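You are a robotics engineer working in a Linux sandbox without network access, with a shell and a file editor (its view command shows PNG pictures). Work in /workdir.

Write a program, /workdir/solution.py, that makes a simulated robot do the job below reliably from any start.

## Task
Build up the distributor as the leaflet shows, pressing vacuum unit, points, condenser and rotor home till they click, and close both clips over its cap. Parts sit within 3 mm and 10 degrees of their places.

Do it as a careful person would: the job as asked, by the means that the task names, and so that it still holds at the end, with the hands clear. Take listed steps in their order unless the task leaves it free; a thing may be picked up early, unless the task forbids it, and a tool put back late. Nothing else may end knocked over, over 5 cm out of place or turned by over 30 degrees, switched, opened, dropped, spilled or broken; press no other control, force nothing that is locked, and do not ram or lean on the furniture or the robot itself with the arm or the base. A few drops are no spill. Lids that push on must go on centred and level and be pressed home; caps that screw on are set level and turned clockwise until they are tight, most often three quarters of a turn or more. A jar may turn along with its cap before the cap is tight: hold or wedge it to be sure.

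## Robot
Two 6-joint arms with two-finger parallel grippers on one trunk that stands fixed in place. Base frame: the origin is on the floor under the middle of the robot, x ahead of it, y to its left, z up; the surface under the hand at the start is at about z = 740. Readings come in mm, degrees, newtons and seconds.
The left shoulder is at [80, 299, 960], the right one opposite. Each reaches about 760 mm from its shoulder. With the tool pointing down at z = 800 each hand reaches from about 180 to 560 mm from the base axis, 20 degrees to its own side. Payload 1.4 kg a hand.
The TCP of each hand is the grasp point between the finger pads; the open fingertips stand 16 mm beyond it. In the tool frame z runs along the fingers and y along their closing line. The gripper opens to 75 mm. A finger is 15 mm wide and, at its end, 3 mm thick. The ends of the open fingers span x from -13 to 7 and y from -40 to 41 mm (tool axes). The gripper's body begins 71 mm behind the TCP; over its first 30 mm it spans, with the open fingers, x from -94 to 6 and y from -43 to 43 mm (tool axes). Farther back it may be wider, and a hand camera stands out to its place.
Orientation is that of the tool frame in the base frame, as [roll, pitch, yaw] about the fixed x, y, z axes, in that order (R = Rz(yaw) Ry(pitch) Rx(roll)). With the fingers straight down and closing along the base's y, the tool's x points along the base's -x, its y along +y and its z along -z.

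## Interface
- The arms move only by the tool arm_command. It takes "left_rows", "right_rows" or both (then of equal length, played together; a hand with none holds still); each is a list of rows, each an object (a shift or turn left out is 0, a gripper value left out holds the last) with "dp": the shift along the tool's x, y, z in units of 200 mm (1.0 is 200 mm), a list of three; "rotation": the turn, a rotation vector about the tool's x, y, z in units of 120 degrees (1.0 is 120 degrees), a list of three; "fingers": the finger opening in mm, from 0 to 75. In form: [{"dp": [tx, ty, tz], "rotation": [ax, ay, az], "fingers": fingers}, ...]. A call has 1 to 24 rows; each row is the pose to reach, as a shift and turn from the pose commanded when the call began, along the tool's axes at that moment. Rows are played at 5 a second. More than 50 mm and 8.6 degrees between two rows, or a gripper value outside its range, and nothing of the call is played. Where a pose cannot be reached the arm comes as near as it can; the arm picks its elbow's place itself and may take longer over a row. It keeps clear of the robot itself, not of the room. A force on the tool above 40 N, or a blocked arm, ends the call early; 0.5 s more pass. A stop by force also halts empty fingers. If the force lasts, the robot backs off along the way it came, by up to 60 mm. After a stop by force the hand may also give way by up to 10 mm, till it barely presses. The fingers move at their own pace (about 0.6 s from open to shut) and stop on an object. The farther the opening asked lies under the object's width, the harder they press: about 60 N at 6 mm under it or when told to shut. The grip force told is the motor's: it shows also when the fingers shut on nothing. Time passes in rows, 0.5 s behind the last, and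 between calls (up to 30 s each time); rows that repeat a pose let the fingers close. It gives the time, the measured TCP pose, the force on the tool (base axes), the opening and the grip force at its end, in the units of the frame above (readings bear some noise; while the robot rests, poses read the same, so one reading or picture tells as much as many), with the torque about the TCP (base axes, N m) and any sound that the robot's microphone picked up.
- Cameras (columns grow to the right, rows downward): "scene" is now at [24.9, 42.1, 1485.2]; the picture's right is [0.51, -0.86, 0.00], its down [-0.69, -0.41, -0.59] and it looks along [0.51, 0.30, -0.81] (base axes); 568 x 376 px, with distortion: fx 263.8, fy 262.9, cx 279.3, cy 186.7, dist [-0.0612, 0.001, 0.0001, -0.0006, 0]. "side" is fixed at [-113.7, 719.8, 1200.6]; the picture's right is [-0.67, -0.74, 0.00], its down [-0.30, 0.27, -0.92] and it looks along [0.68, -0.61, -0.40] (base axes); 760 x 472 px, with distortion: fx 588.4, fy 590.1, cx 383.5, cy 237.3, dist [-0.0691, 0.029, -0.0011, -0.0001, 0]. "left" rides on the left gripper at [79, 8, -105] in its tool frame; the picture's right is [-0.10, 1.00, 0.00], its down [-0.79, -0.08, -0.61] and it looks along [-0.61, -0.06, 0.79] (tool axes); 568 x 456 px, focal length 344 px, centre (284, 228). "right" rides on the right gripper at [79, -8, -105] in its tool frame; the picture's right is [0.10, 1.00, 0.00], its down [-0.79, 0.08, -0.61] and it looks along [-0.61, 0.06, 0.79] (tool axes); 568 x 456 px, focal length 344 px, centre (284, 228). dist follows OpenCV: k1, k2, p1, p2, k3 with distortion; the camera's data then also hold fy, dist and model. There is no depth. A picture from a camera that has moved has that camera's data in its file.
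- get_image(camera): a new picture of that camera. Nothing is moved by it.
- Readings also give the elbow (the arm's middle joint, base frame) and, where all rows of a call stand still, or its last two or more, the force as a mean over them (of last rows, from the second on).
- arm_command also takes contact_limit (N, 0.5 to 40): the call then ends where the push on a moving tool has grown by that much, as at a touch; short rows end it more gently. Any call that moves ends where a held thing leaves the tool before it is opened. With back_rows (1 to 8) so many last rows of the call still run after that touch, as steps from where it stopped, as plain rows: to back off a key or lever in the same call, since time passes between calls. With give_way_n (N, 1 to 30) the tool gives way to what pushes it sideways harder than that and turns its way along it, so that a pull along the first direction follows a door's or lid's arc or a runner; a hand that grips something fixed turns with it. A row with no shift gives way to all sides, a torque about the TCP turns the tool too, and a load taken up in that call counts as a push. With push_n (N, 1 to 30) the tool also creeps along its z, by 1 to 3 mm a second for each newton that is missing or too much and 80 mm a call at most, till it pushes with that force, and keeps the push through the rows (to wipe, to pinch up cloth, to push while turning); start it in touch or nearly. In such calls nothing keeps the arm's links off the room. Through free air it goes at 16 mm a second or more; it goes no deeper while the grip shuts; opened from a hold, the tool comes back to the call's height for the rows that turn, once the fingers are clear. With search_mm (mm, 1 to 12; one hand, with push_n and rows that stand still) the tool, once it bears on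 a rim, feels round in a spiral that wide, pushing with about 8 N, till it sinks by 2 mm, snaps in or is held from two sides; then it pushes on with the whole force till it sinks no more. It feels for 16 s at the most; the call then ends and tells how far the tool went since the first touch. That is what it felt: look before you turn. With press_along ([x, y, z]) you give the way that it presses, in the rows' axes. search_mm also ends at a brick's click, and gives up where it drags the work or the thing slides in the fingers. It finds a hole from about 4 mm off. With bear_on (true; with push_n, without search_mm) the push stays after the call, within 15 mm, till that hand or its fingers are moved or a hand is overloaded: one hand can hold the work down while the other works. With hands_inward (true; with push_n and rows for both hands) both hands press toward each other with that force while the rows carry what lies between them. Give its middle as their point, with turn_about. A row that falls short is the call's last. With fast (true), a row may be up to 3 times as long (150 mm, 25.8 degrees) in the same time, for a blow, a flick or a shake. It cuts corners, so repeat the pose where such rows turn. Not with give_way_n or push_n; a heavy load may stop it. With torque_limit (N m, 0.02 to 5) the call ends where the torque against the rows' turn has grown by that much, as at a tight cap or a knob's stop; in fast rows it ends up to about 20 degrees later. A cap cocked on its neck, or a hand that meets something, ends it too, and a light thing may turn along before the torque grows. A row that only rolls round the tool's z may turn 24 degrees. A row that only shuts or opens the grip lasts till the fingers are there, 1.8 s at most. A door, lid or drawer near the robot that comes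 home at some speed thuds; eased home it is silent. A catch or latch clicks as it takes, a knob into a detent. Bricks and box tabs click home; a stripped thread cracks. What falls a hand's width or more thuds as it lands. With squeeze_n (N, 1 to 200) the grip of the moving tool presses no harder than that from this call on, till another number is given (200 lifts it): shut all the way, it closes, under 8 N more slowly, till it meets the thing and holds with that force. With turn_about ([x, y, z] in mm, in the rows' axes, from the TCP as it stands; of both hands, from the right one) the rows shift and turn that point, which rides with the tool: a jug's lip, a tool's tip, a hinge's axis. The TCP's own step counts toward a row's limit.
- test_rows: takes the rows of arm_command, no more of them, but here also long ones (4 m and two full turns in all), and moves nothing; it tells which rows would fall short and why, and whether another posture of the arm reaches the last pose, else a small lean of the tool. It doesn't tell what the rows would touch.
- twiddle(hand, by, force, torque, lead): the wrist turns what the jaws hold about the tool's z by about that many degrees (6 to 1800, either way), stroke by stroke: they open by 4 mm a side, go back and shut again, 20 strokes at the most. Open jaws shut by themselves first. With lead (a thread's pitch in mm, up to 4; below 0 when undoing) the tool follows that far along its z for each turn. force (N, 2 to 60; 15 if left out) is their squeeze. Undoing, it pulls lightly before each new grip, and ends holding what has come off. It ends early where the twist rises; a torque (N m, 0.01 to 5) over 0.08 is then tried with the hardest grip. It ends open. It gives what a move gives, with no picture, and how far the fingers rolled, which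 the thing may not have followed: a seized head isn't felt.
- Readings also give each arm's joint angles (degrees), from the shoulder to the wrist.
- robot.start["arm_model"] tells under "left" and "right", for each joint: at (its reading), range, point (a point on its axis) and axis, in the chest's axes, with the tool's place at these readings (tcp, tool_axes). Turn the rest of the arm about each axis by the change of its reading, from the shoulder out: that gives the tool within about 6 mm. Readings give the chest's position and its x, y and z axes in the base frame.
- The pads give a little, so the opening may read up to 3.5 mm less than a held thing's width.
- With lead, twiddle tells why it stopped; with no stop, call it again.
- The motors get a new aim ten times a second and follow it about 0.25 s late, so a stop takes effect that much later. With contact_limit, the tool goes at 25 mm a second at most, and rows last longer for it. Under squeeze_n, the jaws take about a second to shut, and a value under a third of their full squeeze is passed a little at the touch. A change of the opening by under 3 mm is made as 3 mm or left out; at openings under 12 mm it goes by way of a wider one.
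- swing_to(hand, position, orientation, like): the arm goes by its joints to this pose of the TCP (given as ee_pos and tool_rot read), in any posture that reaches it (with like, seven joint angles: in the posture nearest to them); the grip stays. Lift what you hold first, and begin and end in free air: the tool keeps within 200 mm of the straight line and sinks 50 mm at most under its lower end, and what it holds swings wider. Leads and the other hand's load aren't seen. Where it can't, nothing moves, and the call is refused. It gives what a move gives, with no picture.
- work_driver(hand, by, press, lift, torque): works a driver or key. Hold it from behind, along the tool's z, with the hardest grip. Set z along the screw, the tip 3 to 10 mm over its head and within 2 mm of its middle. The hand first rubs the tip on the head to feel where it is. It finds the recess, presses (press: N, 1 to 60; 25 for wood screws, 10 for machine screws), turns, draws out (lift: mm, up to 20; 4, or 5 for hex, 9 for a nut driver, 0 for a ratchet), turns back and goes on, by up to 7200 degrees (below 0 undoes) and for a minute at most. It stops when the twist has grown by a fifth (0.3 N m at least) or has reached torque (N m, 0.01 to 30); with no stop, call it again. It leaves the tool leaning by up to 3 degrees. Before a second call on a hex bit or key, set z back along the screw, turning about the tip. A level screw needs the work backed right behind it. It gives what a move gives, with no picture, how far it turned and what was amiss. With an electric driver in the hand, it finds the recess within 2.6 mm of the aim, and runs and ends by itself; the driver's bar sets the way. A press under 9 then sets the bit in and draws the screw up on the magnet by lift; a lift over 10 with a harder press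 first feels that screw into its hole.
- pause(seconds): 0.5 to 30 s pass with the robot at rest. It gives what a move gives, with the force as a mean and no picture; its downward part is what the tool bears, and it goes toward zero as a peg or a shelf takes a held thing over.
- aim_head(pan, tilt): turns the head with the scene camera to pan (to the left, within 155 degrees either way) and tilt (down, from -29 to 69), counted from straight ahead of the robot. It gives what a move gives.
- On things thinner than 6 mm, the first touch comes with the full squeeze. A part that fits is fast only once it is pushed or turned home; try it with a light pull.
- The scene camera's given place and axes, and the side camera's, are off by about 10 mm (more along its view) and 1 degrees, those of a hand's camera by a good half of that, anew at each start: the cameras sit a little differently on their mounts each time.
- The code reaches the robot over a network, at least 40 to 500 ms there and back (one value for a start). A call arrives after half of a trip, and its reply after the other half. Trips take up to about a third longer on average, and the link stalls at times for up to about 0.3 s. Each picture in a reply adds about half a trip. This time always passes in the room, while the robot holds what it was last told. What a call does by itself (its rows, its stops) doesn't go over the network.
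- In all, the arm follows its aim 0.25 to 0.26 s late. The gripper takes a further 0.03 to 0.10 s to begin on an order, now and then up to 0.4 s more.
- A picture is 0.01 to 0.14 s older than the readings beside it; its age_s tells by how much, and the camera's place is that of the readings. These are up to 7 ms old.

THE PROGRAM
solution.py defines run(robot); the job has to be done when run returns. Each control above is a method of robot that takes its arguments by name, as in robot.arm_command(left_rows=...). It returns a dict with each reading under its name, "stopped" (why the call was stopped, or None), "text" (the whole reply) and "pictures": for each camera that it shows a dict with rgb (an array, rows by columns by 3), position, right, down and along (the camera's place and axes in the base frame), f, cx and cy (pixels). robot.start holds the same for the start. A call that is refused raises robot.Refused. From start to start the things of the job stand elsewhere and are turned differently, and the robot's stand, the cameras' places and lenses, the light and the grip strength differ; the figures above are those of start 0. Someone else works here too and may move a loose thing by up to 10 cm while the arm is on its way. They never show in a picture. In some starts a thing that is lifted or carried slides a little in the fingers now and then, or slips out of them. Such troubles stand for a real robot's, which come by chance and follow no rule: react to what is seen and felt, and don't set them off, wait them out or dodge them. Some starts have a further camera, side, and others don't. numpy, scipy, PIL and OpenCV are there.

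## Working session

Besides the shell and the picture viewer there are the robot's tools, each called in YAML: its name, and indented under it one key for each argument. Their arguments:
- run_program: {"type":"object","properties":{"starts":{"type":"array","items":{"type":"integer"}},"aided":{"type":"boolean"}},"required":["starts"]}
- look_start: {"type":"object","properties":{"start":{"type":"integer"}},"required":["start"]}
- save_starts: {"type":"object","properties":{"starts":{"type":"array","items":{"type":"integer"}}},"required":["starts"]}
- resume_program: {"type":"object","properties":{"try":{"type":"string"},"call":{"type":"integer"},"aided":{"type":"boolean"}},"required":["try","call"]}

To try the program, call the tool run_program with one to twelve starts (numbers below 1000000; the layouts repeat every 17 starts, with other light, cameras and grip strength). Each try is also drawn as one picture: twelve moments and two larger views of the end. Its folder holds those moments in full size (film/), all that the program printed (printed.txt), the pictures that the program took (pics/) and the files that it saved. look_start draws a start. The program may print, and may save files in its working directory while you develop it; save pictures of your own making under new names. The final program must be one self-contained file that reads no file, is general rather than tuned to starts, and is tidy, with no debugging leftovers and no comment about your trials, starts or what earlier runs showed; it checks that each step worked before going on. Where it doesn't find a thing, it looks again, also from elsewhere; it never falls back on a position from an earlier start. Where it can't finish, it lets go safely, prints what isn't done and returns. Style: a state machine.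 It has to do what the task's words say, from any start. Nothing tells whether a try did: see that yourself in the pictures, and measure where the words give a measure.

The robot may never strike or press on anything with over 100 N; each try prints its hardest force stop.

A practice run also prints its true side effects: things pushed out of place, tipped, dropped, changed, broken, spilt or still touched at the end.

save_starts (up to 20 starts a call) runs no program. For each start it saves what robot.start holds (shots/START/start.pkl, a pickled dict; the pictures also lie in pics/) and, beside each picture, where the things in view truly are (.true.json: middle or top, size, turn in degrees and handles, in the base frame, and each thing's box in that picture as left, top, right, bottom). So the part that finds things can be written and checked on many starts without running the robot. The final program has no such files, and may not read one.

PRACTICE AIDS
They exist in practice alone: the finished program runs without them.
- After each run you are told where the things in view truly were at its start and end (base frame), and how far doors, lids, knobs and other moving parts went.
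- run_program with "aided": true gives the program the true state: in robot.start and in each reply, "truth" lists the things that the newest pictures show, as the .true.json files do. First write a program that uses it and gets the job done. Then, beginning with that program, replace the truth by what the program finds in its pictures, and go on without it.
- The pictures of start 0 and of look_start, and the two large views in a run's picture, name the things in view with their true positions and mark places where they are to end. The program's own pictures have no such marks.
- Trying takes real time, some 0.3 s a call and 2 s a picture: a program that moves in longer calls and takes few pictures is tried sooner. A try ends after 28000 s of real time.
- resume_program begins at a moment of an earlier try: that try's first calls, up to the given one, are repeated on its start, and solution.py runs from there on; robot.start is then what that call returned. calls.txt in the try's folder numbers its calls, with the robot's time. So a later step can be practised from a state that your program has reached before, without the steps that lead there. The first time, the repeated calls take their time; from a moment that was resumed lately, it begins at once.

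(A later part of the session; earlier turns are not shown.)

```bash
cd /workdir && cat src/h_job.py
```

```text
# ----------------------------------------------------------------------------------------------
# The job as a state machine: each state does one step, checks it and returns the next state
# ----------------------------------------------------------------------------------------------

PATIENCE = 24
PRESSES = [(8, 0, 0), (14, 0, 0), (19, 0, 0), (24, 0, 0), (24, 0, 3), (24, 0, -3), (29, 0, 0), (29, 2, 0), (29, -2, 0),
           (34, 0, 0), (34, 0, 4), (34, 0, -4)]
GRIP_SPREAD = np.array([0.9, 0.7, 0.9, 1.0, 0.7, 1.5])
FINGER_FACES = np.array([[1, 0, 0], [0, cos(12), sin(12)], [0, -cos(12), sin(12)], [-cos(42), 0, sin(42)]])
CLIP_ARC = [(62, 100), (42, 108)] + [(35 + angle / 18, angle) for angle in range(98, 0, -8)]
ASIDES = [0.55 * math.sqrt(max(k - 1, 0)) * np.array([cos(137 * k), sin(137 * k)]) for k in range(14)]


class Job(Crew):
    def __init__(self, robot):
        super().__init__(robot)
        self.step, self.seated, self.open_clips = 0, [], [1, -1]
        self.part = self.move = self.way_out = self.last_place = self.oriented = None
        self.tries, self.clicks, self.shunned, self.unhemmed = 0, 0, [], []

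    # ---- what is where

    @property
    def seat(self):
        return SEATS[self.step]

    @property
    def loose(self):
        return [thing for thing in self.world.things if thing.kind in GRASPS and thing not in self.seated]

    def others(self, *parts):
        return [thing for thing in self.world.things if thing not in parts]

    def base_frame(self, seat):
        """Where a seat's base is, or will be."""
        placed = [thing.frame for thing in [self.housing] + self.seated if thing.kind is seat.base]
        return placed[0] if placed else self.housing.frame @ [s for s in SEATS if s.kind is seat.base][-1].frames[0]

    def track_assembly(self, view):
        for thing in [self.housing] + [thing for thing in self.seated if thing.kind in (PLATE, SHAFT)]:
            self.world.track(view, thing)

    def free_spots(self, part):
        """Some places on the bare bench where a part could be laid down."""
        radius = part.kind.mesh.radius
        places = carry(self.housing.frame, [(x, y, 0) for x in range(-170, 60, 25) for y in range(-380, 381, 25)
                                            if math.hypot(x, y) > 140 + radius])
        places = np.array([place for place in places if place[0] > 270
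                           and points_gap(self.others(part), place[None] + 15 * UP, 200) > radius + 35])
        handy = [(360, 0), (400, 150), (400, -150), (400, 300), (400, -300), part.middle[:2]]
        return np.unique([places[np.linalg.norm(places[:, :2] - near, axis=1).argmin()] for near in handy], axis=0)

    # ---- planning

    def planner(self, part, others):
        seat = next(seat for seat in SEATS[self.step:] if seat.kind is part.kind)
        shunned = [(arm, tool) for kind, arm, tool in self.shunned if kind is part.kind]
        return Planner(self.arms, others, part, seat, self.base_frame(seat), shunned)

    def best_move(self, parts, leave_out=()):
        """The best move that brings one of these parts to its seat or nearer to it."""
        moves = []
        for part in parts:
            planner = self.planner(part, self.others(part, *leave_out))
            moves.append(planner.plan(self.free_spots(part)))
        return min(filter(None, moves), key=lambda move: move.cost + 4 * (not move.final), default=None)

    def rescue(self):
        """The move that takes a later part from where the assembly would come to hem it in."""
        for part in self.loose:
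            turn = next(index for index, seat in enumerate(SEATS) if seat.kind is part.kind)
            if turn > self.step and part not in self.unhemmed:
                ahead = SEATS[self.step:turn]
                then = [thing for thing in self.others(part) if thing.kind not in [seat.kind for seat in ahead]]
                then += [Thing(seat.kind, self.base_frame(seat) @ seat.frames[0]) for seat in ahead]
                later = min(self.planner(part, then).picks().values(), default=math.inf)
                if later < 3.5:
                    self.unhemmed.append(part)
                    continue
                planner = self.planner(part, self.others(part))
                picks = planner.picks()
                if not picks and not self.unblock([part]):
                    return planner.shove()
                if min(picks.values(), default=math.inf) < later - 1.5:
                    return planner.relay(picks, self.free_spots(part))
        return None

    def unblock(self, parts):
        """The move of a loose part that is in the way of these."""
        def nearness(thing):
            return min(norm(thing.middle - other.middle) for other in parts + [self.housing]) - thing.kind.mesh.radius

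        near = sorted((thing for thing in self.loose if thing not in parts), key=nearness)
        count = next((count for count in range(1, len(near) + 1) if self.best_move(parts, near[:count])), 0)
        for blocker in reversed(near[:count]):
            planner = self.planner(blocker, self.others(blocker))
            move = planner.relay(planner.picks(), self.free_spots(blocker))
            if move:
                return move
        return None

    # ---- states: finding and choosing

    def start(self):
        self.survey()
        return self.choose

    def choose(self):
        """Plans the next move."""
        self.tries += 1
        if self.tries > PATIENCE:
            return self.give_up
        if self.step == len(SEATS):
            return self.close_clip if self.open_clips else self.finish
        due = [part for part in self.loose if part.kind is self.seat.kind]
        if not due:
            return self.seek
        if self.seat.kind is CAP and due[0] is not self.oriented:
            return self.orient
        self.move = (self.rescue() or self.best_move(due) or self.unblock(due)
                     or self.planner(due[0], self.others(due[0])).shove())
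        if self.move is None:
            self.last_place = due[0].middle
            self.world.things.remove(due[0])
            raise Setback(f"no way was found to seat the {self.seat.kind.name}")
        self.part = self.move.part
        return self.approach

    def seek(self):
        """Searches the bench for the part that is due, first round where it was last."""
        kind, region = self.seat.kind, self.bench()
        near = 0 if self.last_place is None else np.linalg.norm((GRID - self.last_place)[..., :2], axis=2)
        for view in self.sweep(region * (1 + 30 * np.exp(-(near / 110) ** 2)), 14):
            self.study(view, [kind], region, anyhow=True)
            if any(part.kind is kind for part in self.loose):
                return self.choose
        self.tries += 6
        raise Setback(f"the {kind.name} was not found")

    def orient(self):
        """Looks at the cap from the side, as only its lugs tell how it is turned."""
        cap = self.world.find(CAP)[0]
        for distance in (260, 300, 260, 340):
            view = self.look_at(cap.middle, distance)
            if view:
                self.last_place, cap = cap.middle, self.world.find_again(view, cap)
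                if cap is None:
                    raise Setback("the cap is no longer where it was")
                self.oriented = self.world.orient(view, cap)
                if self.oriented:
                    return self.choose
        self.oriented = cap
        return self.choose

    # ---- states: taking a part

    def grasp_pose(self, height):
        return shift(0, 0, height) @ self.part.frame @ self.move.grasp.tool

    def approach(self):
        """Hovers over the part and makes sure that it still lies as planned."""
        arm, old = self.move.arm, self.part
        self.travel(arm, raised(arm, self.grasp_pose(0), HOVER), self.move.grasp.opening)
        view, planned = self.look(arm), carry(old.frame, old.kind.mesh.points)
        if norm(old.middle - self.housing.middle) < 170:
            self.track_assembly(view)
        self.last_place, self.part = old.middle, self.world.find_again(view, old)
        if self.part is None:
            raise Setback(f"the {old.kind.name} is no longer where it was")
        moved = np.linalg.norm(carry(self.part.frame, old.kind.mesh.points) - planned, axis=1).max()
        return self.choose if moved > 7 else self.shove if self.move.shoved else self.grip

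    def shove(self):
        """Shoves a part that the fingers cannot get round to a better place."""
        arm, part, goal = self.move.arm, self.part, self.move.goal
        self.way_out = self.grasp_pose(25)
        arm.glide(self.grasp_pose(12), 4)
        arm.settle(self.grasp_pose(0), 1.5)
        arm.glide(goal @ self.move.grasp.tool, 2, free=False)
        self.world.things.remove(part)
        self.leave(goal, resting_doubt(part.kind, goal, 10, 20))
        return self.choose

    def grip(self):
        """Goes down round the part, closes the fingers and lifts it, unless it is in its seat already."""
        arm, part = self.move.arm, self.part
        self.way_out = self.grasp_pose(25)
        arm.glide(self.grasp_pose(18), 4)
        view = self.look(arm)
        if not self.world.track(view, part):
            raise Setback(f"the {part.kind.name} is not between the fingers")
        arm.glide(self.grasp_pose(5), 2.5)
        arm.settle(self.grasp_pose(0), 0.9)
        lying = inv(arm.tool) @ part.frame
        self.close_on(lying, self.world.doubt(view, part))
        self.world.things.remove(part)
        if not (self.move.final and self.docked):
            sunk = part.kind is SHAFT and part.frame[2, 2] > 0.95
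            arm.glide(shift(0, 0, 48 if sunk else 12) @ arm.tool, 2.5, free=False)
            self.rise(arm, 30)
        self.way_out = None
        turned = [arm.load.frame @ pose(rz(turn)) for turn in (-15, 15) if part.kind in TURN_IN_GRIP]
        if not self.world.track_load(self.look(arm), lying, *turned):
            raise Setback(f"the {part.kind.name} is not seen in the fingers")
        return self.convey

    def close_on(self, lying, doubt):
        """Shuts the fingers on the part, which lies at this frame in the tool's axes and is squared by them."""
        arm, grasp, kind = self.move.arm, self.move.grasp, self.part.kind
        arm.set_fingers(0)
        if not grasp.width - 3.5 < arm.opening < grasp.width + (2 if grasp.firm else 4):
            raise Setback(f"the fingers did not close on the {kind.name} as they should")
        middle, across = carry(lying, grasp.middle), lying[:3, :3] @ grasp.square[:3, 1]
        squaring = rotmat(unit(np.cross(across, (0, 1, 0))) * angle_between(across, (0, 1, 0)))
        held = pose(squaring, middle * [1, 0, 1]) @ shift(*-middle) @ lying
        arm.load = Thing(kind, held, doubt + doubt_about(held, middle * [1, 0, 1], GRIP_SPREAD))
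        if kind in TURN_IN_GRIP:
            arm.load.doubt += doubt_about(np.eye(4), grasp.middle, [0, 0, 0, 0, 0, 6])

    def sight(self):
        """Measures the load and what it is to go into."""
        view = self.look(self.move.arm)
        if not self.world.track_load(view):
            raise Setback(f"the {self.part.kind.name} is not seen in the fingers")
        self.track_assembly(view)

    def convey(self):
        """Plans again with the grasp as it turned out."""
        arm, planned = self.move.arm, self.move
        grasp = Grasp(inv(arm.load.frame), planned.grasp.middle, planned.grasp.width, planned.grasp.play,
                      firm=planned.grasp.firm)
        if planned.final and self.docked:
            planned.grasp = grasp
            return self.line_up
        planner, held = self.planner(self.part, self.world.things), {(arm, grasp): 0}
        move = planner.seatings(held, least_room=-0.8).get((arm, grasp)) if planned.final else None
        self.move = (move or planner.relay(held, self.free_spots(self.part))
                     or Move(0, self.part, arm, grasp, self.part.frame))
        return self.line_up if self.move.final else self.set_down

    def set_down(self):
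        """Lays the part on the bench."""
        arm, kind, goal = self.move.arm, self.part.kind, self.move.goal
        self.travel(arm, raised(arm, goal @ inv(arm.load.frame), 25))
        self.world.track_load(self.look(arm))
        arm.glide(shift(0, 0, 4) @ goal @ inv(arm.load.frame), 3)
        arm.glide(shift(0, 0, -1) @ goal @ inv(arm.load.frame), free=False)
        arm.set_fingers(self.move.grasp.opening)
        self.leave(kind.lying_near(goal), resting_doubt(kind, goal, 6, 10))
        return self.choose

    def leave(self, frame, doubt):
        """Notes where the part was left and draws the fingers up from it."""
        arm = self.move.arm
        self.part, arm.load, self.way_out = Thing(self.part.kind, frame, doubt), None, None
        self.world.things.append(self.part)
        arm.glide(shift(0, 0, 18) @ arm.tool, 3, free=False)

    # ---- states: seating a part

    @property
    def way(self):
        return self.base_frame(self.seat)[:3, :3] @ self.seat.way

    def place_near(self, frame):
        """Of the places that the seat allows, the one nearest to a frame."""
        return min((self.base_frame(self.seat) @ place for place in self.seat.frames),
                   key=lambda place: norm(step_between(place, frame)))

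    @property
    def goal(self):
        return self.place_near(self.move.goal)

    def across(self, amounts):
        """A vector at right angles to the way in."""
        first = unit(np.cross(self.way, (0, 1, 0) if self.seat.way[2] else UP))
        return amounts[0] * first + amounts[1] * np.cross(self.way, first)

    def seat_pose(self, out, aside=(0, 0), twist=0):
        """The tool's pose with the part so far out of its seat, aside, and twisted about the way in."""
        part = self.goal @ pose(rotmat(self.seat.way * twist))
        return shift(*(self.across(aside) - self.way * out)) @ part @ inv(self.move.arm.load.frame)

    def offset(self, aside=(0, 0)):
        """How far the load is out of its seat, and how far off the line that leads there."""
        arm = self.move.arm
        miss = ((arm.tool - self.seat_pose(0, aside)) @ arm.load.frame)[:3, 3]
        return -miss @ self.way, norm(np.cross(miss, self.way))

    @property
    def docked(self):
        """Whether the load is in the mouth of its seat."""
        out, off = self.offset()
        return -4 < out < self.seat.mouth + 2.5 and off < 4

    def line_up(self):
        """Brings the part before the mouth of its seat."""
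        arm, seat, self.clicks = self.move.arm, self.seat, self.link.clicks
        if not self.docked:
            gap = next((gap for gap in (24, 20, 16)
                        if joint_room(arm.joints_for(self.seat_pose(seat.mouth + gap))) > 1), 12)
            self.travel(arm, arm.reach(self.seat_pose(seat.mouth + gap)))
            self.sight()
        self.way_out = self.seat_pose(seat.mouth + 12)
        arm.glide(self.seat_pose(seat.mouth + 8), 3)
        self.sight()
        return self.insert

    def ease(self):
        """Takes the strain off the arm where the load is."""
        arm = self.move.arm
        joints = arm.joints_for(self.seat_pose(self.offset()[0] + 0.5) @ inv(arm.tweak))
        arm.bear([(arm.joints if joint_room(joints) < 0 else joints, np.zeros(3))], self.goal[:3, 3])

    def wiggle(self, out, force, twist, aside=(0, 0)):
        """Presses the load lightly and twists it to and fro."""
        arm = self.move.arm
        path = [arm.joints_for(self.seat_pose(out, aside, twist * sin(angle)) @ inv(arm.tweak))
                for angle in range(0, 361, 24)]
        path = [joints for joints in path if joint_room(joints) >= 0] or [arm.joints]
        arm.follow(path, arm.strain(force * self.way, self.goal[:3, 3]), free=False)

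    def creep_up(self, aside):
        """Comes close to the mouth in short steps that correct the load's place across the way."""
        arm, mouth = self.move.arm, self.seat.mouth
        for gap in (4.5, 2.5, 2, 1.5, 1.5):
            arm.glide(self.seat_pose(mouth + gap, aside), 1)
            out, off = self.offset(aside)
            if gap < 3 and off < 0.5 or out < mouth + 0.5 and off < 1:
                break

    def insert(self):
        """Slides the part in, and tries again, more and more aside, while it stays on the rim."""
        arm, seat = self.move.arm, self.seat
        for aside in ASIDES:
            self.creep_up(aside)
            arm.glide(self.seat_pose(seat.inside - 2, aside), 0.9, free=False)
            self.wiggle(seat.inside - 2, 2 * (not seat.let_go), 10 if seat.turned_in else 3, aside)
            self.sight()
            if self.offset()[0] < seat.inside:
                arm.glide(self.seat_pose(seat.let_go), 2, free=False)
                return self.press if seat.clicks else self.bed_in
            self.ease()
            arm.glide(self.seat_pose(seat.mouth + 8), 2.5)
        raise Setback(f"the {seat.kind.name} does not go in")

    def bed_in(self):
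        """Works a part that does not click down into its seat and sets its turn right."""
        arm = self.move.arm
        if not self.seat.let_go:
            self.wiggle(0, 4, 3)
            self.sight()
            if abs(step_between(self.goal, arm.tool @ arm.load.frame)[5]) > 2:
                with contextlib.suppress(Setback):
                    arm.glide(self.seat_pose(0), 1, free=False)
        return self.release

    @property
    def clicked(self):
        return self.link.clicks > self.clicks

    def press_till_click(self, arm, tool, way, point):
        """Presses in short strokes, harder and harder, and rocks a little. A stroke that is stopped counts."""
        for force, *rock in PRESSES:
            if not self.clicked:
                with contextlib.suppress(Setback):
                    level = arm.reach(tool)
                    rocked = arm.reach(pose(rotmat(tool[:3, :2] @ rock), point) @ shift(*-point) @ tool)
                    arm.bear([(level, force * way), (rocked, force * way), (level, force * way), (level, 3 * way)], point)
        return self.clicked

    def press(self):
        """Presses the part home."""
        self.wiggle(0, 4, 3)
        home = self.press_till_click(self.move.arm, self.seat_pose(0), self.way, self.goal[:3, 3])
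        return self.release if home else self.shift_grip

    def shift_grip(self):
        """Lets the part right itself in its seat and takes it again, farther from the rim."""
        arm, grasp = self.move.arm, self.move.grasp
        self.tries += 2
        if grasp.shifted:
            raise Setback(f"the {self.part.kind.name} does not click")
        grasp.shifted = True
        self.ease()
        arm.set_fingers(grasp.opening)
        if self.clicked:
            return self.release
        arm.glide(shift(*(-3 * self.way)) @ arm.tool)
        resting = near_place(self.part.kind, shift(*(-1.5 * self.way)) @ self.goal, [0.6, 0.6, 0.6, 1, 1, 1])
        self.close_on(inv(arm.tool) @ resting.frame, resting.doubt)
        self.sight()
        return self.press

    def release(self):
        """Takes the strain off the arm and lets go of the part in its seat."""
        arm = self.move.arm
        self.ease()
        arm.set_fingers(self.move.grasp.opening)
        self.leave(self.goal, doubt_about(self.goal, self.goal[:3, 3], ASKEW_SPREAD))
        self.rise(arm, 35)
        return self.check

    def sits(self):
        """Whether the part that was let go is within the seat's tolerance."""
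        frame, middle = self.part.frame, self.part.kind.mesh.middle
        place = self.place_near(frame)
        errors = norm(carry(frame - place, middle)), norm(step_between(place, frame)[3:])
        return all(np.less(errors, self.seat.tolerance))

    def inspect(self):
        """Looks at the part that was let go, from elsewhere too, till it is seen to sit right."""
        view = self.look(self.move.arm)
        for distance in (160, 200, 240, None):
            if view:
                self.track_assembly(view)
                self.part = self.world.track_seated(view, self.part, self.goal)
            if distance is None or self.part in self.world.marks and self.sits():
                break
            view = self.look_at(self.part.middle, distance + 2 * self.part.kind.mesh.radius)
        if self.part not in self.world.marks:
            self.last_place = self.part.middle
            self.world.things.remove(self.part)
            raise Setback(f"the {self.part.kind.name} is not seen in its seat")

    def check(self):
        """Makes sure that the part has clicked, or else that it is seen to sit in its place."""
        kind = self.part.kind
        if not (self.seat.clicks and self.clicked):
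            self.inspect()
            if self.seat.clicks or not self.sits():
                raise Setback(f"the {kind.name} does not sit right")
        self.tries, self.shunned = 0, []
        if self.step + 1 < len(SEATS) and SEATS[self.step + 1].turned_in:
            self.step += 1
            if not self.sits():
                return self.choose
        turn = step_between(self.place_near(self.part.frame), self.part.frame)[5]
        self.world.things.remove(self.part)
        self.seated.append(near_place(kind, self.base_frame(self.seat) @ self.seat.frames[0] @ pose(rz(turn)), SNUG_SPREAD))
        self.world.things.append(self.seated[-1])
        self.step += 1
        return self.choose

    # ---- states: the clips and the end

    def clip_way(self, side, rot):
        """Tool poses that bring the shut fingertips under a clip's tab and lift it up to the cap."""
        hinge = clip_frame(self.housing.frame, side, 0)
        return [pose(hinge[:3, :3] @ rot, carry(hinge, (0, radius * sin(angle), radius * cos(angle))))
                @ shift(*-FINGERTIP) for radius, angle in CLIP_ARC]

    def plan_clip(self, side):
        """The arm that closes a clip best, and the tool's turn in the axes of the clip's hinge."""
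        options, inward = [], -side * self.housing.frame[:3, 1]
        for swing, lean, roll in itertools.product(range(-75, 76, 15), (55, 45, 35, 25), range(0, 360, 15)):
            rot = rz(swing) @ rx(-lean) @ rz(roll) @ DOWN
            ramp = (FINGER_FACES @ rot[2]).max()
            way = self.clip_way(side, rot) if ramp > sin(21) else []
            for arm in self.arms:
                path = [arm.joints_for(tool) for tool in way[::2] + way[-1:]]
                if path and min(map(joint_room, path)) > 4:
                    strain = arm.strain(25 * inward, carry(way[-1], FINGERTIP), path[-1])
                    cost = 10 * max(0, 0.65 - ramp) + abs(swing) / 40 + np.abs(strain).max() / 10
                    options.append((cost + max(0, 2 - joint_room(path[-1] + strain)) / 4, arm, rot, path))
        best = None
        for cost, arm, rot, path in sorted(options, key=lambda option: option[0]):
            if best is None or cost < best[0]:
                away = min(arm_gap(self.others(*self.seated, self.housing, *self.world.find(CLIP)), arm, joints, 0)
                           for joints in path)
                close = min(things_gap(self.seated, shift(*(-12 * inward)) @ arm.tool_at(joints), 0) for joints in path)
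                cost += max(0, 15 - away) / 3 + max(0, 15 - close) / 2
                if away > 4 and close > 10 and (best is None or cost < best[0]):
                    best = cost, arm, rot
        if best is None:
            raise Setback("a clip is out of reach")
        return best[1:]

    def close_clip(self):
        """Lifts a clip with the fingertips and presses it over the cap till it clicks."""
        side, self.move, self.clicks = self.open_clips[0], None, self.link.clicks
        arm, rot = self.plan_clip(side)
        self.travel(arm, arm.reach(self.clip_way(side, rot)[0]), 0)
        self.track_assembly(self.look(arm))
        way, inward = self.clip_way(side, rot), -side * self.housing.frame[:3, 1]
        self.way_out = shift(*(-50 * inward)) @ way[-1]
        arm.glide(way[1], 3)
        arm.follow([arm.reach(tool) for tool in way[2:]], free=False)
        arm.glide(shift(*(-10 * inward)) @ way[-1], 2.5, free=False)
        arm.settle(shift(*(-5 * inward)) @ way[-1], 1.2)
        arm.glide(way[-1], 1, free=False)
        if not self.press_till_click(arm, way[-1], inward, carry(way[-1], FINGERTIP)):
            raise Setback("a clip does not click")
        self.open_clips.pop(0)
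        self.back_out(arm)
        return self.choose

    def finish(self):
        self.park()
        print("The distributor is built up and both clips are closed.")

    # ---- states: after a setback

    def after(self, setback):
        print(f"Setback: {setback}")
        self.tries += 1
        return self.recover if self.tries < PATIENCE + 6 else self.give_up

    def back_out(self, arm):
        way_out, self.way_out = self.way_out, None
        if way_out is not None:
            arm.glide(way_out, 3, free=False)

    def recover(self):
        """Backs out of where the arm was stopped, and has what it still holds laid down."""
        arm, move = self.working, self.move
        if self.floor:
            return self.start
        if move and arm is move.arm:
            self.shunned.append((move.part.kind, arm, move.grasp.tool))
            if arm.load:
                arm.set_fingers(0)
            if arm.load and arm.opening < move.grasp.width - 5:
                self.last_place, arm.load = carry(arm.tool, arm.load.middle), None
            if arm.load is None:
                arm.set_fingers(move.grasp.opening)
            elif move.final and (self.seat.turned_in or self.docked and self.clicked):
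                return self.release
        if arm:
            self.back_out(arm)
        if arm and arm.load:
            move.final = False
            return self.convey
        return self.choose

    def give_up(self):
        """Lets go, clears the hands and tells what is left to do."""
        left = [seat.kind.name for seat in SEATS[self.step:] if not seat.turned_in or seat is self.seat]
        print("Not done:", ", ".join(left + ["clip"] * len(self.open_clips)))
        with contextlib.suppress(Setback):
            if self.working and self.working.load:
                self.working.load = None
                self.working.set_fingers(self.move.grasp.opening)
            self.park()


def run(robot):
    job = Job(robot)
    state = job.start
    while state:
        try:
            state = state()
        except Setback as setback:
            state = job.after(setback)
```

```bash
cd /workdir && cat src/d_arm.py src/g_crew.py
```

```text
# ----------------------------------------------------------------------------------------------
# The arms: kinematics, and moves that allow for soft joints with friction
# ----------------------------------------------------------------------------------------------

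JOINT_LOW = np.array([-148, -88, 22, -88, 2, -118.0])
JOINT_HIGH = np.array([173, 118, 175, 88, 178, 118.0])
STIFFNESS = np.array([80, 80, 80, 10, 10, 10]) * DEG
FRICTION = np.array([0.32, 0.7, 0.32, 0.27, 0.35, 0.3])
BACKLASH = 0.1
FOREARM, FOREARM_ANGLE = math.hypot(245, 60), heading((245, 60))

# An arm's errors: the shift of its foot, its joints' zeros, their sag per metre of lever, and the
# step from the wrist's nominal tool to the fingers.
ERRORS_MEAN = np.array([0] * 9 + [0, 1.5, 0.3, 4.5, 4.5, 0] + [-1.9, 0, -1.8, 0, 0, 0])
ERRORS_SPREAD = np.array([9, 9, 6] + [1.5, 1.5, 1.5, 2.5, 2, 2] + [0.01, 0.8, 0.8, 2.5, 3, 0.01]
                         + [1, 1, 1.5, 0.2, 0.2, 0.2])


class Setback(Exception):
    """A step did not go as planned."""


def link_frames(side, joints):
    """The frames of the six joints and of the tool."""
    frames = [pose(rz(-side * joints[0]), (60, 300 * side, 960))]
    for link in ((ry(joints[1]), (20, 0, 0)), (ry(joints[2] - 90), (0, 0, 264)), (ry(joints[3] - 90), (245, 0, 60)),
                 (rx(side * (joints[4] - 90)), (0, 0, -74)), (rz(side * joints[5]),), (DOWN, (-44, 0, -166.3))):
        frames.append(frames[-1] @ pose(*link))
    return np.array(frames)


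def joint_axes(side, frames):
    return frames[range(6), :3, [2, 1, 1, 1, 0, 2]] * np.array([-side, 1, 1, 1, side, side])[:, None]


def joint_slopes(side, frames, frame):
    """The step that a frame on the hand takes, in its own axes, per degree of each joint."""
    axes = joint_axes(side, frames)
    shifts = np.cross(axes, frame[:3, 3] - frames[:6, :3, 3]) * DEG
    return np.hstack([shifts @ frame[:3, :3], axes @ frame[:3, :3]]).T


def levers(side, joints):
    """The lever of the hand's weight about each joint, in metres."""
    frames = link_frames(side, joints)
    reach, axes = carry(frames[6], (-34, 0, -100)) - frames[:6, :3, 3], joint_axes(side, frames)
    return (reach[:, 0] * axes[:, 1] - reach[:, 1] * axes[:, 0]) / 1000


def nominal_joints(side, tool):
    """The joint angles for a tool pose, or None where it is out of reach."""
    wrist = carry(tool, (-44, 0, -166.3)) - (60, 300 * side, 960)
    turn = rz(-heading(wrist)) @ tool[:3, :3] @ DOWN
    pitch, roll = heading((turn[2, 2], turn[0, 2])), -math.asin(min(max(turn[1, 2], -1), 1)) / DEG
    out, up = math.hypot(*wrist[:2]) - 20 + 74 * sin(pitch), wrist[2] + 74 * cos(pitch)
    straight = (out ** 2 + up ** 2 - 264 ** 2 - FOREARM ** 2) / (2 * 264 * FOREARM)
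    if abs(straight) > 1:
        return None
    bend = math.acos(straight) / DEG
    shoulder = heading((up, out)) - heading((264 + FOREARM * straight, FOREARM * sin(bend)))
    elbow = bend + FOREARM_ANGLE
    return np.array([-side * heading(wrist), shoulder, elbow, wrap(pitch - shoulder - elbow + 180),
                     90 + side * roll, side * heading((turn[1, 1], turn[1, 0]))])


def joint_room(joints):
    """How many degrees the joint nearest to its limit has left."""
    return -1.0 if joints is None else float(np.minimum(joints - JOINT_LOW, JOINT_HIGH - joints).min())


def nominal_mount(side):
    along = unit([-0.6092, -0.0597 * side, 0.7907])
    down = unit(np.cross(along, [-0.0975 * side, 0.9952, 0]))
    return pose(np.array([np.cross(down, along), down, along]).T, (79.3, 7.7 * side, -104.8))


class Link:
    """The line to the robot: keeps the newest readings and counts the clicks heard, less the pops."""

    def __init__(self, robot):
        self.robot, self.readings, self.clicks = robot, robot.start, 0

    def call(self, control, **arguments):
        try:
            self.readings = getattr(self.robot, control)(**arguments)
        except self.robot.Refused as refusal:
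            raise Setback(f"{control} was refused: {refusal}") from None
        return self.listen(self.readings)

    def listen(self, reply):
        heard = str(reply.get("heard"))
        self.clicks += heard.count("snap") + heard.count("click") - heard.count("pop")
        return reply

    def picture(self, camera):
        return Picture(self.listen(self.robot.get_image(camera=camera))["pictures"][camera])


class Arm:
    """One arm. Joint angles are those that it reads; poses are the true ones, as far as known."""

    def __init__(self, link, name):
        self.link, self.name, self.side = link, name, 1 if name == "left" else -1
        self.foot = np.array([60, 300 * self.side, TABLE])
        self.errors = ERRORS_MEAN.copy()
        self.mount = nominal_mount(self.side)
        self.lead, self.drift, self.slack = np.array([FRICTION, -FRICTION]), np.zeros(6), np.zeros(6)
        self.aim, self.aim_known = self.joints, False
        self.load, self.tweak = None, np.eye(4)

    def reading(self, key):
        return self.link.readings[f"{self.name}_{key}"]

    @property
    def joints(self):
        turn = Rotation.from_euler("xyz", self.reading("tool_rot"), degrees=True).as_matrix()
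        joints = np.delete(self.reading("joint angles"), 2)
        frames = link_frames(self.side, joints)
        slopes = joint_slopes(self.side, frames, frames[6])
        miss = step_between(frames[6], pose(turn, self.reading("ee_pos")))
        trust = slopes.T * [0.2, 0.2, 0.2, 1, 1, 1]
        return joints + np.linalg.solve(trust @ slopes + np.eye(6), trust @ miss) + self.slack

    @property
    def opening(self):
        return self.reading("opening")

    @property
    def force(self):
        return np.array(self.link.readings.get(f"{self.name}_mean force", self.reading("wrist_force")))

    @property
    def tool(self):
        return self.tool_at(self.joints) @ self.tweak

    def true_frames(self, joints):
        frames = link_frames(self.side, joints + self.errors[3:9] + self.errors[9:15] * levers(self.side, joints))
        frames[:, :3, 3] += self.errors[:3]
        frames[6] = frames[6] @ step_pose(self.errors[15:])
        return frames

    def tool_at(self, joints):
        return self.true_frames(joints)[6]

    def camera_slopes(self, joints):
        """The camera's pose, and the step that it takes for each of the arm's errors."""
        frames = self.true_frames(joints)
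        camera = frames[6] @ self.mount
        slopes = joint_slopes(self.side, frames, camera)
        return camera, np.hstack([np.vstack([camera[:3, :3].T, np.zeros((3, 3))]), slopes,
                                  slopes * levers(self.side, joints), adjoint(inv(self.mount))])

    def joints_for(self, tool):
        """The joint angles that truly put the tool there, or None."""
        bare = shift(*-self.errors[:3]) @ tool @ inv(step_pose(self.errors[15:]))
        joints = nominal_joints(self.side, bare)
        if joints is None:
            return None
        joints -= self.errors[3:9]
        return joints - self.errors[9:15] * levers(self.side, joints)

    def reach(self, tool):
        joints = self.joints_for(tool @ inv(self.tweak))
        if joint_room(joints) < 0:
            raise Setback(f"the {self.name} arm cannot reach a pose")
        return joints

    def strain(self, force, point, joints=None):
        """How far the joints must be aimed beyond their places to press with a force at a point."""
        slopes = joint_slopes(self.side, self.true_frames(self.joints if joints is None else joints), pose(at=point))
        return slopes[:3].T @ force / (1000 * DEG * STIFFNESS)

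    def burden(self):
        """The strain that carries the load."""
        if self.load is None:
            return np.zeros(6)
        return self.strain(self.load.kind.weight * UP, carry(self.tool, self.load.middle))

    def play(self, aims, fingers=None, **options):
        """Aims the joints at these angles in turn, five a second."""
        steps, last, self.drift = [], self.aim, np.zeros(6)
        for aim in aims:
            aim = np.clip(aim, JOINT_LOW - [0, 0, 4, 0, 0, 0], JOINT_HIGH)
            way = step_between(link_frames(self.side, last)[6], link_frames(self.side, aim)[6])
            count = math.ceil(max(norm(way[:3]) / 44, norm(way[3:]) / 8, 0.5))
            steps += list(np.linspace(last, aim, count + 1)[1:])
            last = aim
        self.take_up_slack(steps)
        for first in range(0, len(steps), 24):
            start = link_frames(self.side, self.aim)[6]
            ways = [step_between(start, link_frames(self.side, aim)[6]) for aim in steps[first:first + 24]]
            rows = [{"dp": (way[:3] / 200).tolist(), "rotation": (way[3:] / 120).tolist()} for way in ways]
            if fingers is not None:
                rows[0]["fingers"] = float(fingers)
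            reply = self.link.call("arm_command", **{f"{self.name}_rows": rows}, **options)
            self.aim = steps[first + len(rows) - 1]
            if reply["stopped"] or "out of reach" in reply["text"]:
                self.aim, self.aim_known = self.joints, False
                raise Setback(f"the {self.name} arm was stopped: {reply['stopped'] or 'out of reach'}")

    def take_up_slack(self, aims):
        """Follows the backlash of the first joint, the one that no weight holds to one side."""
        link, drag = self.joints[0], FRICTION[0] - BACKLASH
        motor = link - self.slack[0]
        for aim in aims:
            motor = np.clip(motor, aim[0] - drag, aim[0] + drag)
            link = np.clip(link, motor - BACKLASH, motor + BACKLASH)
        self.slack[0] = link - motor

    def swing(self, joints):
        """Goes to these joint angles through free air, which also makes the aim known."""
        tool = link_frames(self.side, joints)[6]
        angles = Rotation.from_matrix(tool[:3, :3]).as_euler("xyz", degrees=True)
        self.take_up_slack([joints])
        reply = self.link.call("swing_to", hand=self.name, position=tool[:3, 3].tolist(),
                               orientation=angles.tolist(), like=np.insert(joints, 2, 0).tolist())
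        self.aim_known = not reply["stopped"]
        self.aim = joints if self.aim_known else self.joints

    def set_fingers(self, opening, **options):
        self.play([self.aim] * 4, fingers=min(max(opening, 0), 75), **options)

    def line(self, goal, pace):
        """Joint angles along a straight line to a tool pose, at so many millimetres a row."""
        start = self.tool
        way = step_between(start, goal)
        count = math.ceil(max(norm(way[:3]), 3 * norm(way[3:]), 0.01) / pace)
        return [self.reach(blend(start, goal, k / count)) for k in range(1, count + 1)]

    def follow(self, path, load=0, free=True):
        """Goes along joint angles, aiming each joint ahead by as much as friction holds it back."""
        start, strain = self.joints, self.burden() + load
        lag = self.aim - start - self.burden()
        leads = np.where(self.drift == [[1], [-1]], lag, self.lead)
        lead, ways, place, aims = np.clip(lag, leads[1], leads[0]), np.zeros(6), start, []
        for index, joints in enumerate(path):
            ahead = path[min(index + 3, len(path) - 1)] - place
            ways = np.where(np.abs(ahead) > 0.06, np.sign(ahead), ways)
            lead = np.select([ways > 0, ways < 0], leads, lead)
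            if not aims:
                rows = math.ceil(np.abs(start + lead + strain - self.aim).max() / 0.4)
                aims += list(np.linspace(self.aim, start + lead + strain, min(rows, 6) + 1)[1:])
            aims.append(joints + lead + strain)
            place = joints
        self.play(aims)
        if free:
            lag = self.aim - self.joints - strain
            self.drift = ways * (ways * (self.joints - start) > 0.1) * (np.abs(lag) < FRICTION + 1)
            self.lead += 0.2 * (self.drift == [[1], [-1]]) * (lag - self.lead)

    def bear(self, stages, point):
        """Eases the aim from stage to stage, each of them joint angles and a force to press with at a point."""
        aims = [self.aim]
        for joints, force in stages:
            strain = self.strain(force, point)
            aim = joints + strain + np.clip(2 * strain, self.lead[1], self.lead[0]) + self.burden()
            aims += list(np.linspace(aims[-1], aim, min(math.ceil(np.abs(aim - aims[-1]).max() / 0.8), 6) + 2)[1:])
        self.play(aims[1:])

    def go(self, corners):
        """Goes briskly from one set of joint angles to the next, and slows down toward the last."""
        path, self.drift = [self.joints], np.zeros(6)
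        for corner in corners:
            way = step_between(self.tool_at(path[-1]), self.tool_at(corner))
            count = math.ceil(max(norm(way[:3]) / 28, norm(way[3:]) / 6.5, np.abs(corner - path[-1]).max() / 6) - 0.02)
            path += list(np.linspace(path[-1], corner, count + 1)[1:])
        if len(path) > 1:
            self.follow(path[1:-1] + [path[-2] + share * (path[-1] - path[-2]) for share in (0.6, 0.85, 1)], free=False)

    def glide(self, goal, pace=1.5, free=True):
        self.follow(self.line(goal, pace), free=free)

    def settle(self, goal, tolerance):
        """Glides to a pose, and again while the readings show the fingertips too far from it."""
        for _ in range(4):
            self.glide(goal)
            if norm(carry(self.tool - goal, (0, 0, 10))) < tolerance:
                break
# ----------------------------------------------------------------------------------------------
# Moving about and looking
# ----------------------------------------------------------------------------------------------

LOOSE = [CAP, PLATE, SHAFT, VACUUM, ROTOR, BLOCK, POINTS, WEIGHT, WEIGHT, CONDENSER]


def clip_frame(housing, side, angle):
    return housing @ pose(rz(90 - 90 * side)) @ pose(rx(-angle), CLIP_PIVOT)


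class Crew:
    """The two arms, of which one works while the other is parked, and what they know of the bench."""

    def __init__(self, robot):
        self.link = Link(robot)
        self.arms = [Arm(self.link, name) for name in ("left", "right")]
        self.world = World(self.arms)
        self.floor, self.working, self.visited = 130, None, []

    @property
    def housing(self):
        return self.world.find(HOUSING)[0]

    @staticmethod
    def parking(arm):
        return nominal_joints(arm.side, pose(DOWN, (200, 420 * arm.side, 980)))

    def park(self):
        if self.working:
            self.travel(self.working, self.parking(self.working))
            self.working = None

    def travel(self, arm, goal, opening=None):
        """Takes an arm to joint angles on a route clear of everything known."""
        if self.working is not arm:
            self.park()
        self.working = arm
        paths = (route(self.world.things, arm, goal, self.floor, care) for care in (1, 0.6, 0.3, 0.1))
        path = goal is not None and next(filter(None, paths), None)
        if not path:
            raise Setback(f"the {arm.name} arm finds no route")
        arm.tweak = np.eye(4)
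        if not arm.aim_known:
            arm.go(path[:1])
            arm.swing(path[0])
        arm.go(path)
        if opening is not None and abs(arm.opening - opening) > 2:
            arm.set_fingers(opening)

    @staticmethod
    def rise(arm, height):
        joints = raised(arm, arm.tool, height)
        if joints is not None:
            arm.go([joints])

    def look(self, arm):
        for old in self.world.views if not self.floor else []:
            old.picture = old.cover = None
        view = View(arm, self.link.picture(arm.name))
        if arm.load is None and len(self.world.mounts[arm]) < 5:
            self.world.measure_mount(view)
        return view

    def look_at(self, point, distance, arms=None, worth=None):
        """Looks at a point from a good place that has not been used for it before."""
        options = []
        for arm in arms or self.arms:
            for cost, joints in viewpoints(self.world.things, arm, point, distance, self.floor):
                repeats = sum(other is arm and np.abs(joints - seen).max() < 12 for other, seen in self.visited[-12:])
                cost += 2 * repeats + 0.5 * (arm is not self.working) + norm(point - arm.foot) / 200
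                options.append((cost - (worth(arm, joints) if worth else 0), arm, joints))
        for _, arm, joints in sorted(options, key=lambda option: option[0])[:6]:
            if arm is not self.working or route(self.world.things, arm, joints, self.floor):
                self.travel(arm, joints)
                self.visited.append((arm, joints))
                return self.look(arm)
        return None

    def sweep(self, interest, limit):
        """Yields views of the bench that go where the interest is greatest and use it up."""
        interest = interest.astype(np.float32)
        for _ in range(limit):
            smooth = cv2.GaussianBlur(interest, (0, 0), 40 / GRID_PACE)
            point = GRID[np.unravel_index(smooth.argmax(), smooth.shape)]
            interest *= 1 - 0.6 * (np.linalg.norm(GRID - point, axis=2) < 70)
            view = self.look_at(point, 350) or self.look_at(point, 430)
            if view:
                yield view
                interest *= 1 - 0.8 * self.shown(view)

    def shown(self, view):
        """The part of the grid that a view shows well."""
        self.world.cover(view)
        return cv2.erode(view.shows(GRID)[1].astype(np.uint8), np.ones((13, 13), np.uint8))

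    def bench(self):
        """The part of the grid that belongs to the job: round the housing and not under the leaflet."""
        x, y, _ = np.moveaxis(carry(inv(self.housing.frame), GRID), -1, 0)
        behind, beside, _ = np.moveaxis(carry(inv(self.world.find(LEAFLET)[0].frame), GRID), -1, 0)
        return (np.abs(x) < 250) & (np.abs(y) < 470) & ((behind < 0) | (np.abs(beside) > 210))

    def spot(self, view, kinds, region, anyhow=False):
        """Adds the things of these kinds that a view shows in a region to the map."""
        for kind in kinds:
            self.world.cover(view)
            rests = kind.rests if anyhow or kind is SHAFT else kind.rests[:2 if kind is POINTS else 1]
            fits = [self.world.identify(view, kind, point, rests) for point in self.world.spots(view, kind, region)]
            fits = [fit for fit in fits if fit and fit.convincing]
            if fits:
                self.world.add(view, kind, max(fits, key=lambda fit: fit.score))

    def missing(self, kinds):
        return [kind for index, kind in enumerate(kinds) if kinds[:index].count(kind) >= len(self.world.find(kind))]

    def find_housing(self):
        ahead = (GRID[..., 0] > 320) & (np.linalg.norm(GRID[..., :2], axis=2) < 680)
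        for view in self.sweep(ahead * np.exp(-(GRID[..., 1] / 400) ** 2) * (GRID[..., 0] < 560), 16):
            self.spot(view, [HOUSING], ahead)
            if self.world.find(HOUSING):
                return view
        raise Setback("the housing was not found")

    def calibrate(self, arm):
        """Looks at the housing from the places that tell most about an arm's errors."""
        def worth(_, joints):
            slopes = self.world.slopes_to(arm, joints, self.housing) / VIEW_NOISE[:, None]
            return 0.5 * np.linalg.slogdet(np.eye(6) + slopes @ self.world.covariance @ slopes.T)[1]

        views = []
        for _ in range(7):
            view = (self.look_at(self.housing.middle, 250, [arm], worth)
                    or self.look_at(self.housing.middle, 400, [arm], worth))
            if view and self.world.track(view, self.housing):
                views.append(view)
            if view is None or len(views) == 4:
                break
        return views

    def survey(self):
        """Finds the housing, learns the arms' errors by it, and finds the leaflet and the parts."""
        self.world, self.working = World(self.arms), None
        for arm in sorted(self.arms, key=lambda arm: -arm.side * arm.tool[1, 3]):
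            arm.swing(self.parking(arm))
        views = [self.find_housing()]
        self.world.things.append(Thing(LEAFLET, self.housing.frame @ shift(110, 0, 0)))
        for arm in sorted(self.arms, key=lambda arm: arm is not self.working):
            views += self.calibrate(arm)
        self.housing.anchor(np.eye(6) * 0.02 ** 2)
        self.world.things += [Thing(CLIP, clip_frame(self.housing.frame, side, CLIP_OPEN)) for side in (1, -1)]
        self.world.place_leaflet(views)
        interest = self.bench().astype(float)
        for view in views:
            self.spot(view, self.missing(LOOSE), self.bench())
            interest *= 1 - 0.8 * self.shown(view)
        for count, view in enumerate(self.sweep(interest, 20)):
            views.append(view)
            self.study(view, self.missing(LOOSE), self.bench(), anyhow=count > 9)
            if not self.missing(LOOSE):
                break
        self.world.place_leaflet(views)
        self.floor = 0

    def study(self, view, kinds, region, anyhow):
        """Measures the large things that a view shows and looks for those that are missing."""
        for kind in (HOUSING, CAP, PLATE):
            for thing in self.world.find(kind):
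                self.world.track(view, thing)
        self.spot(view, kinds, region, anyhow)
```

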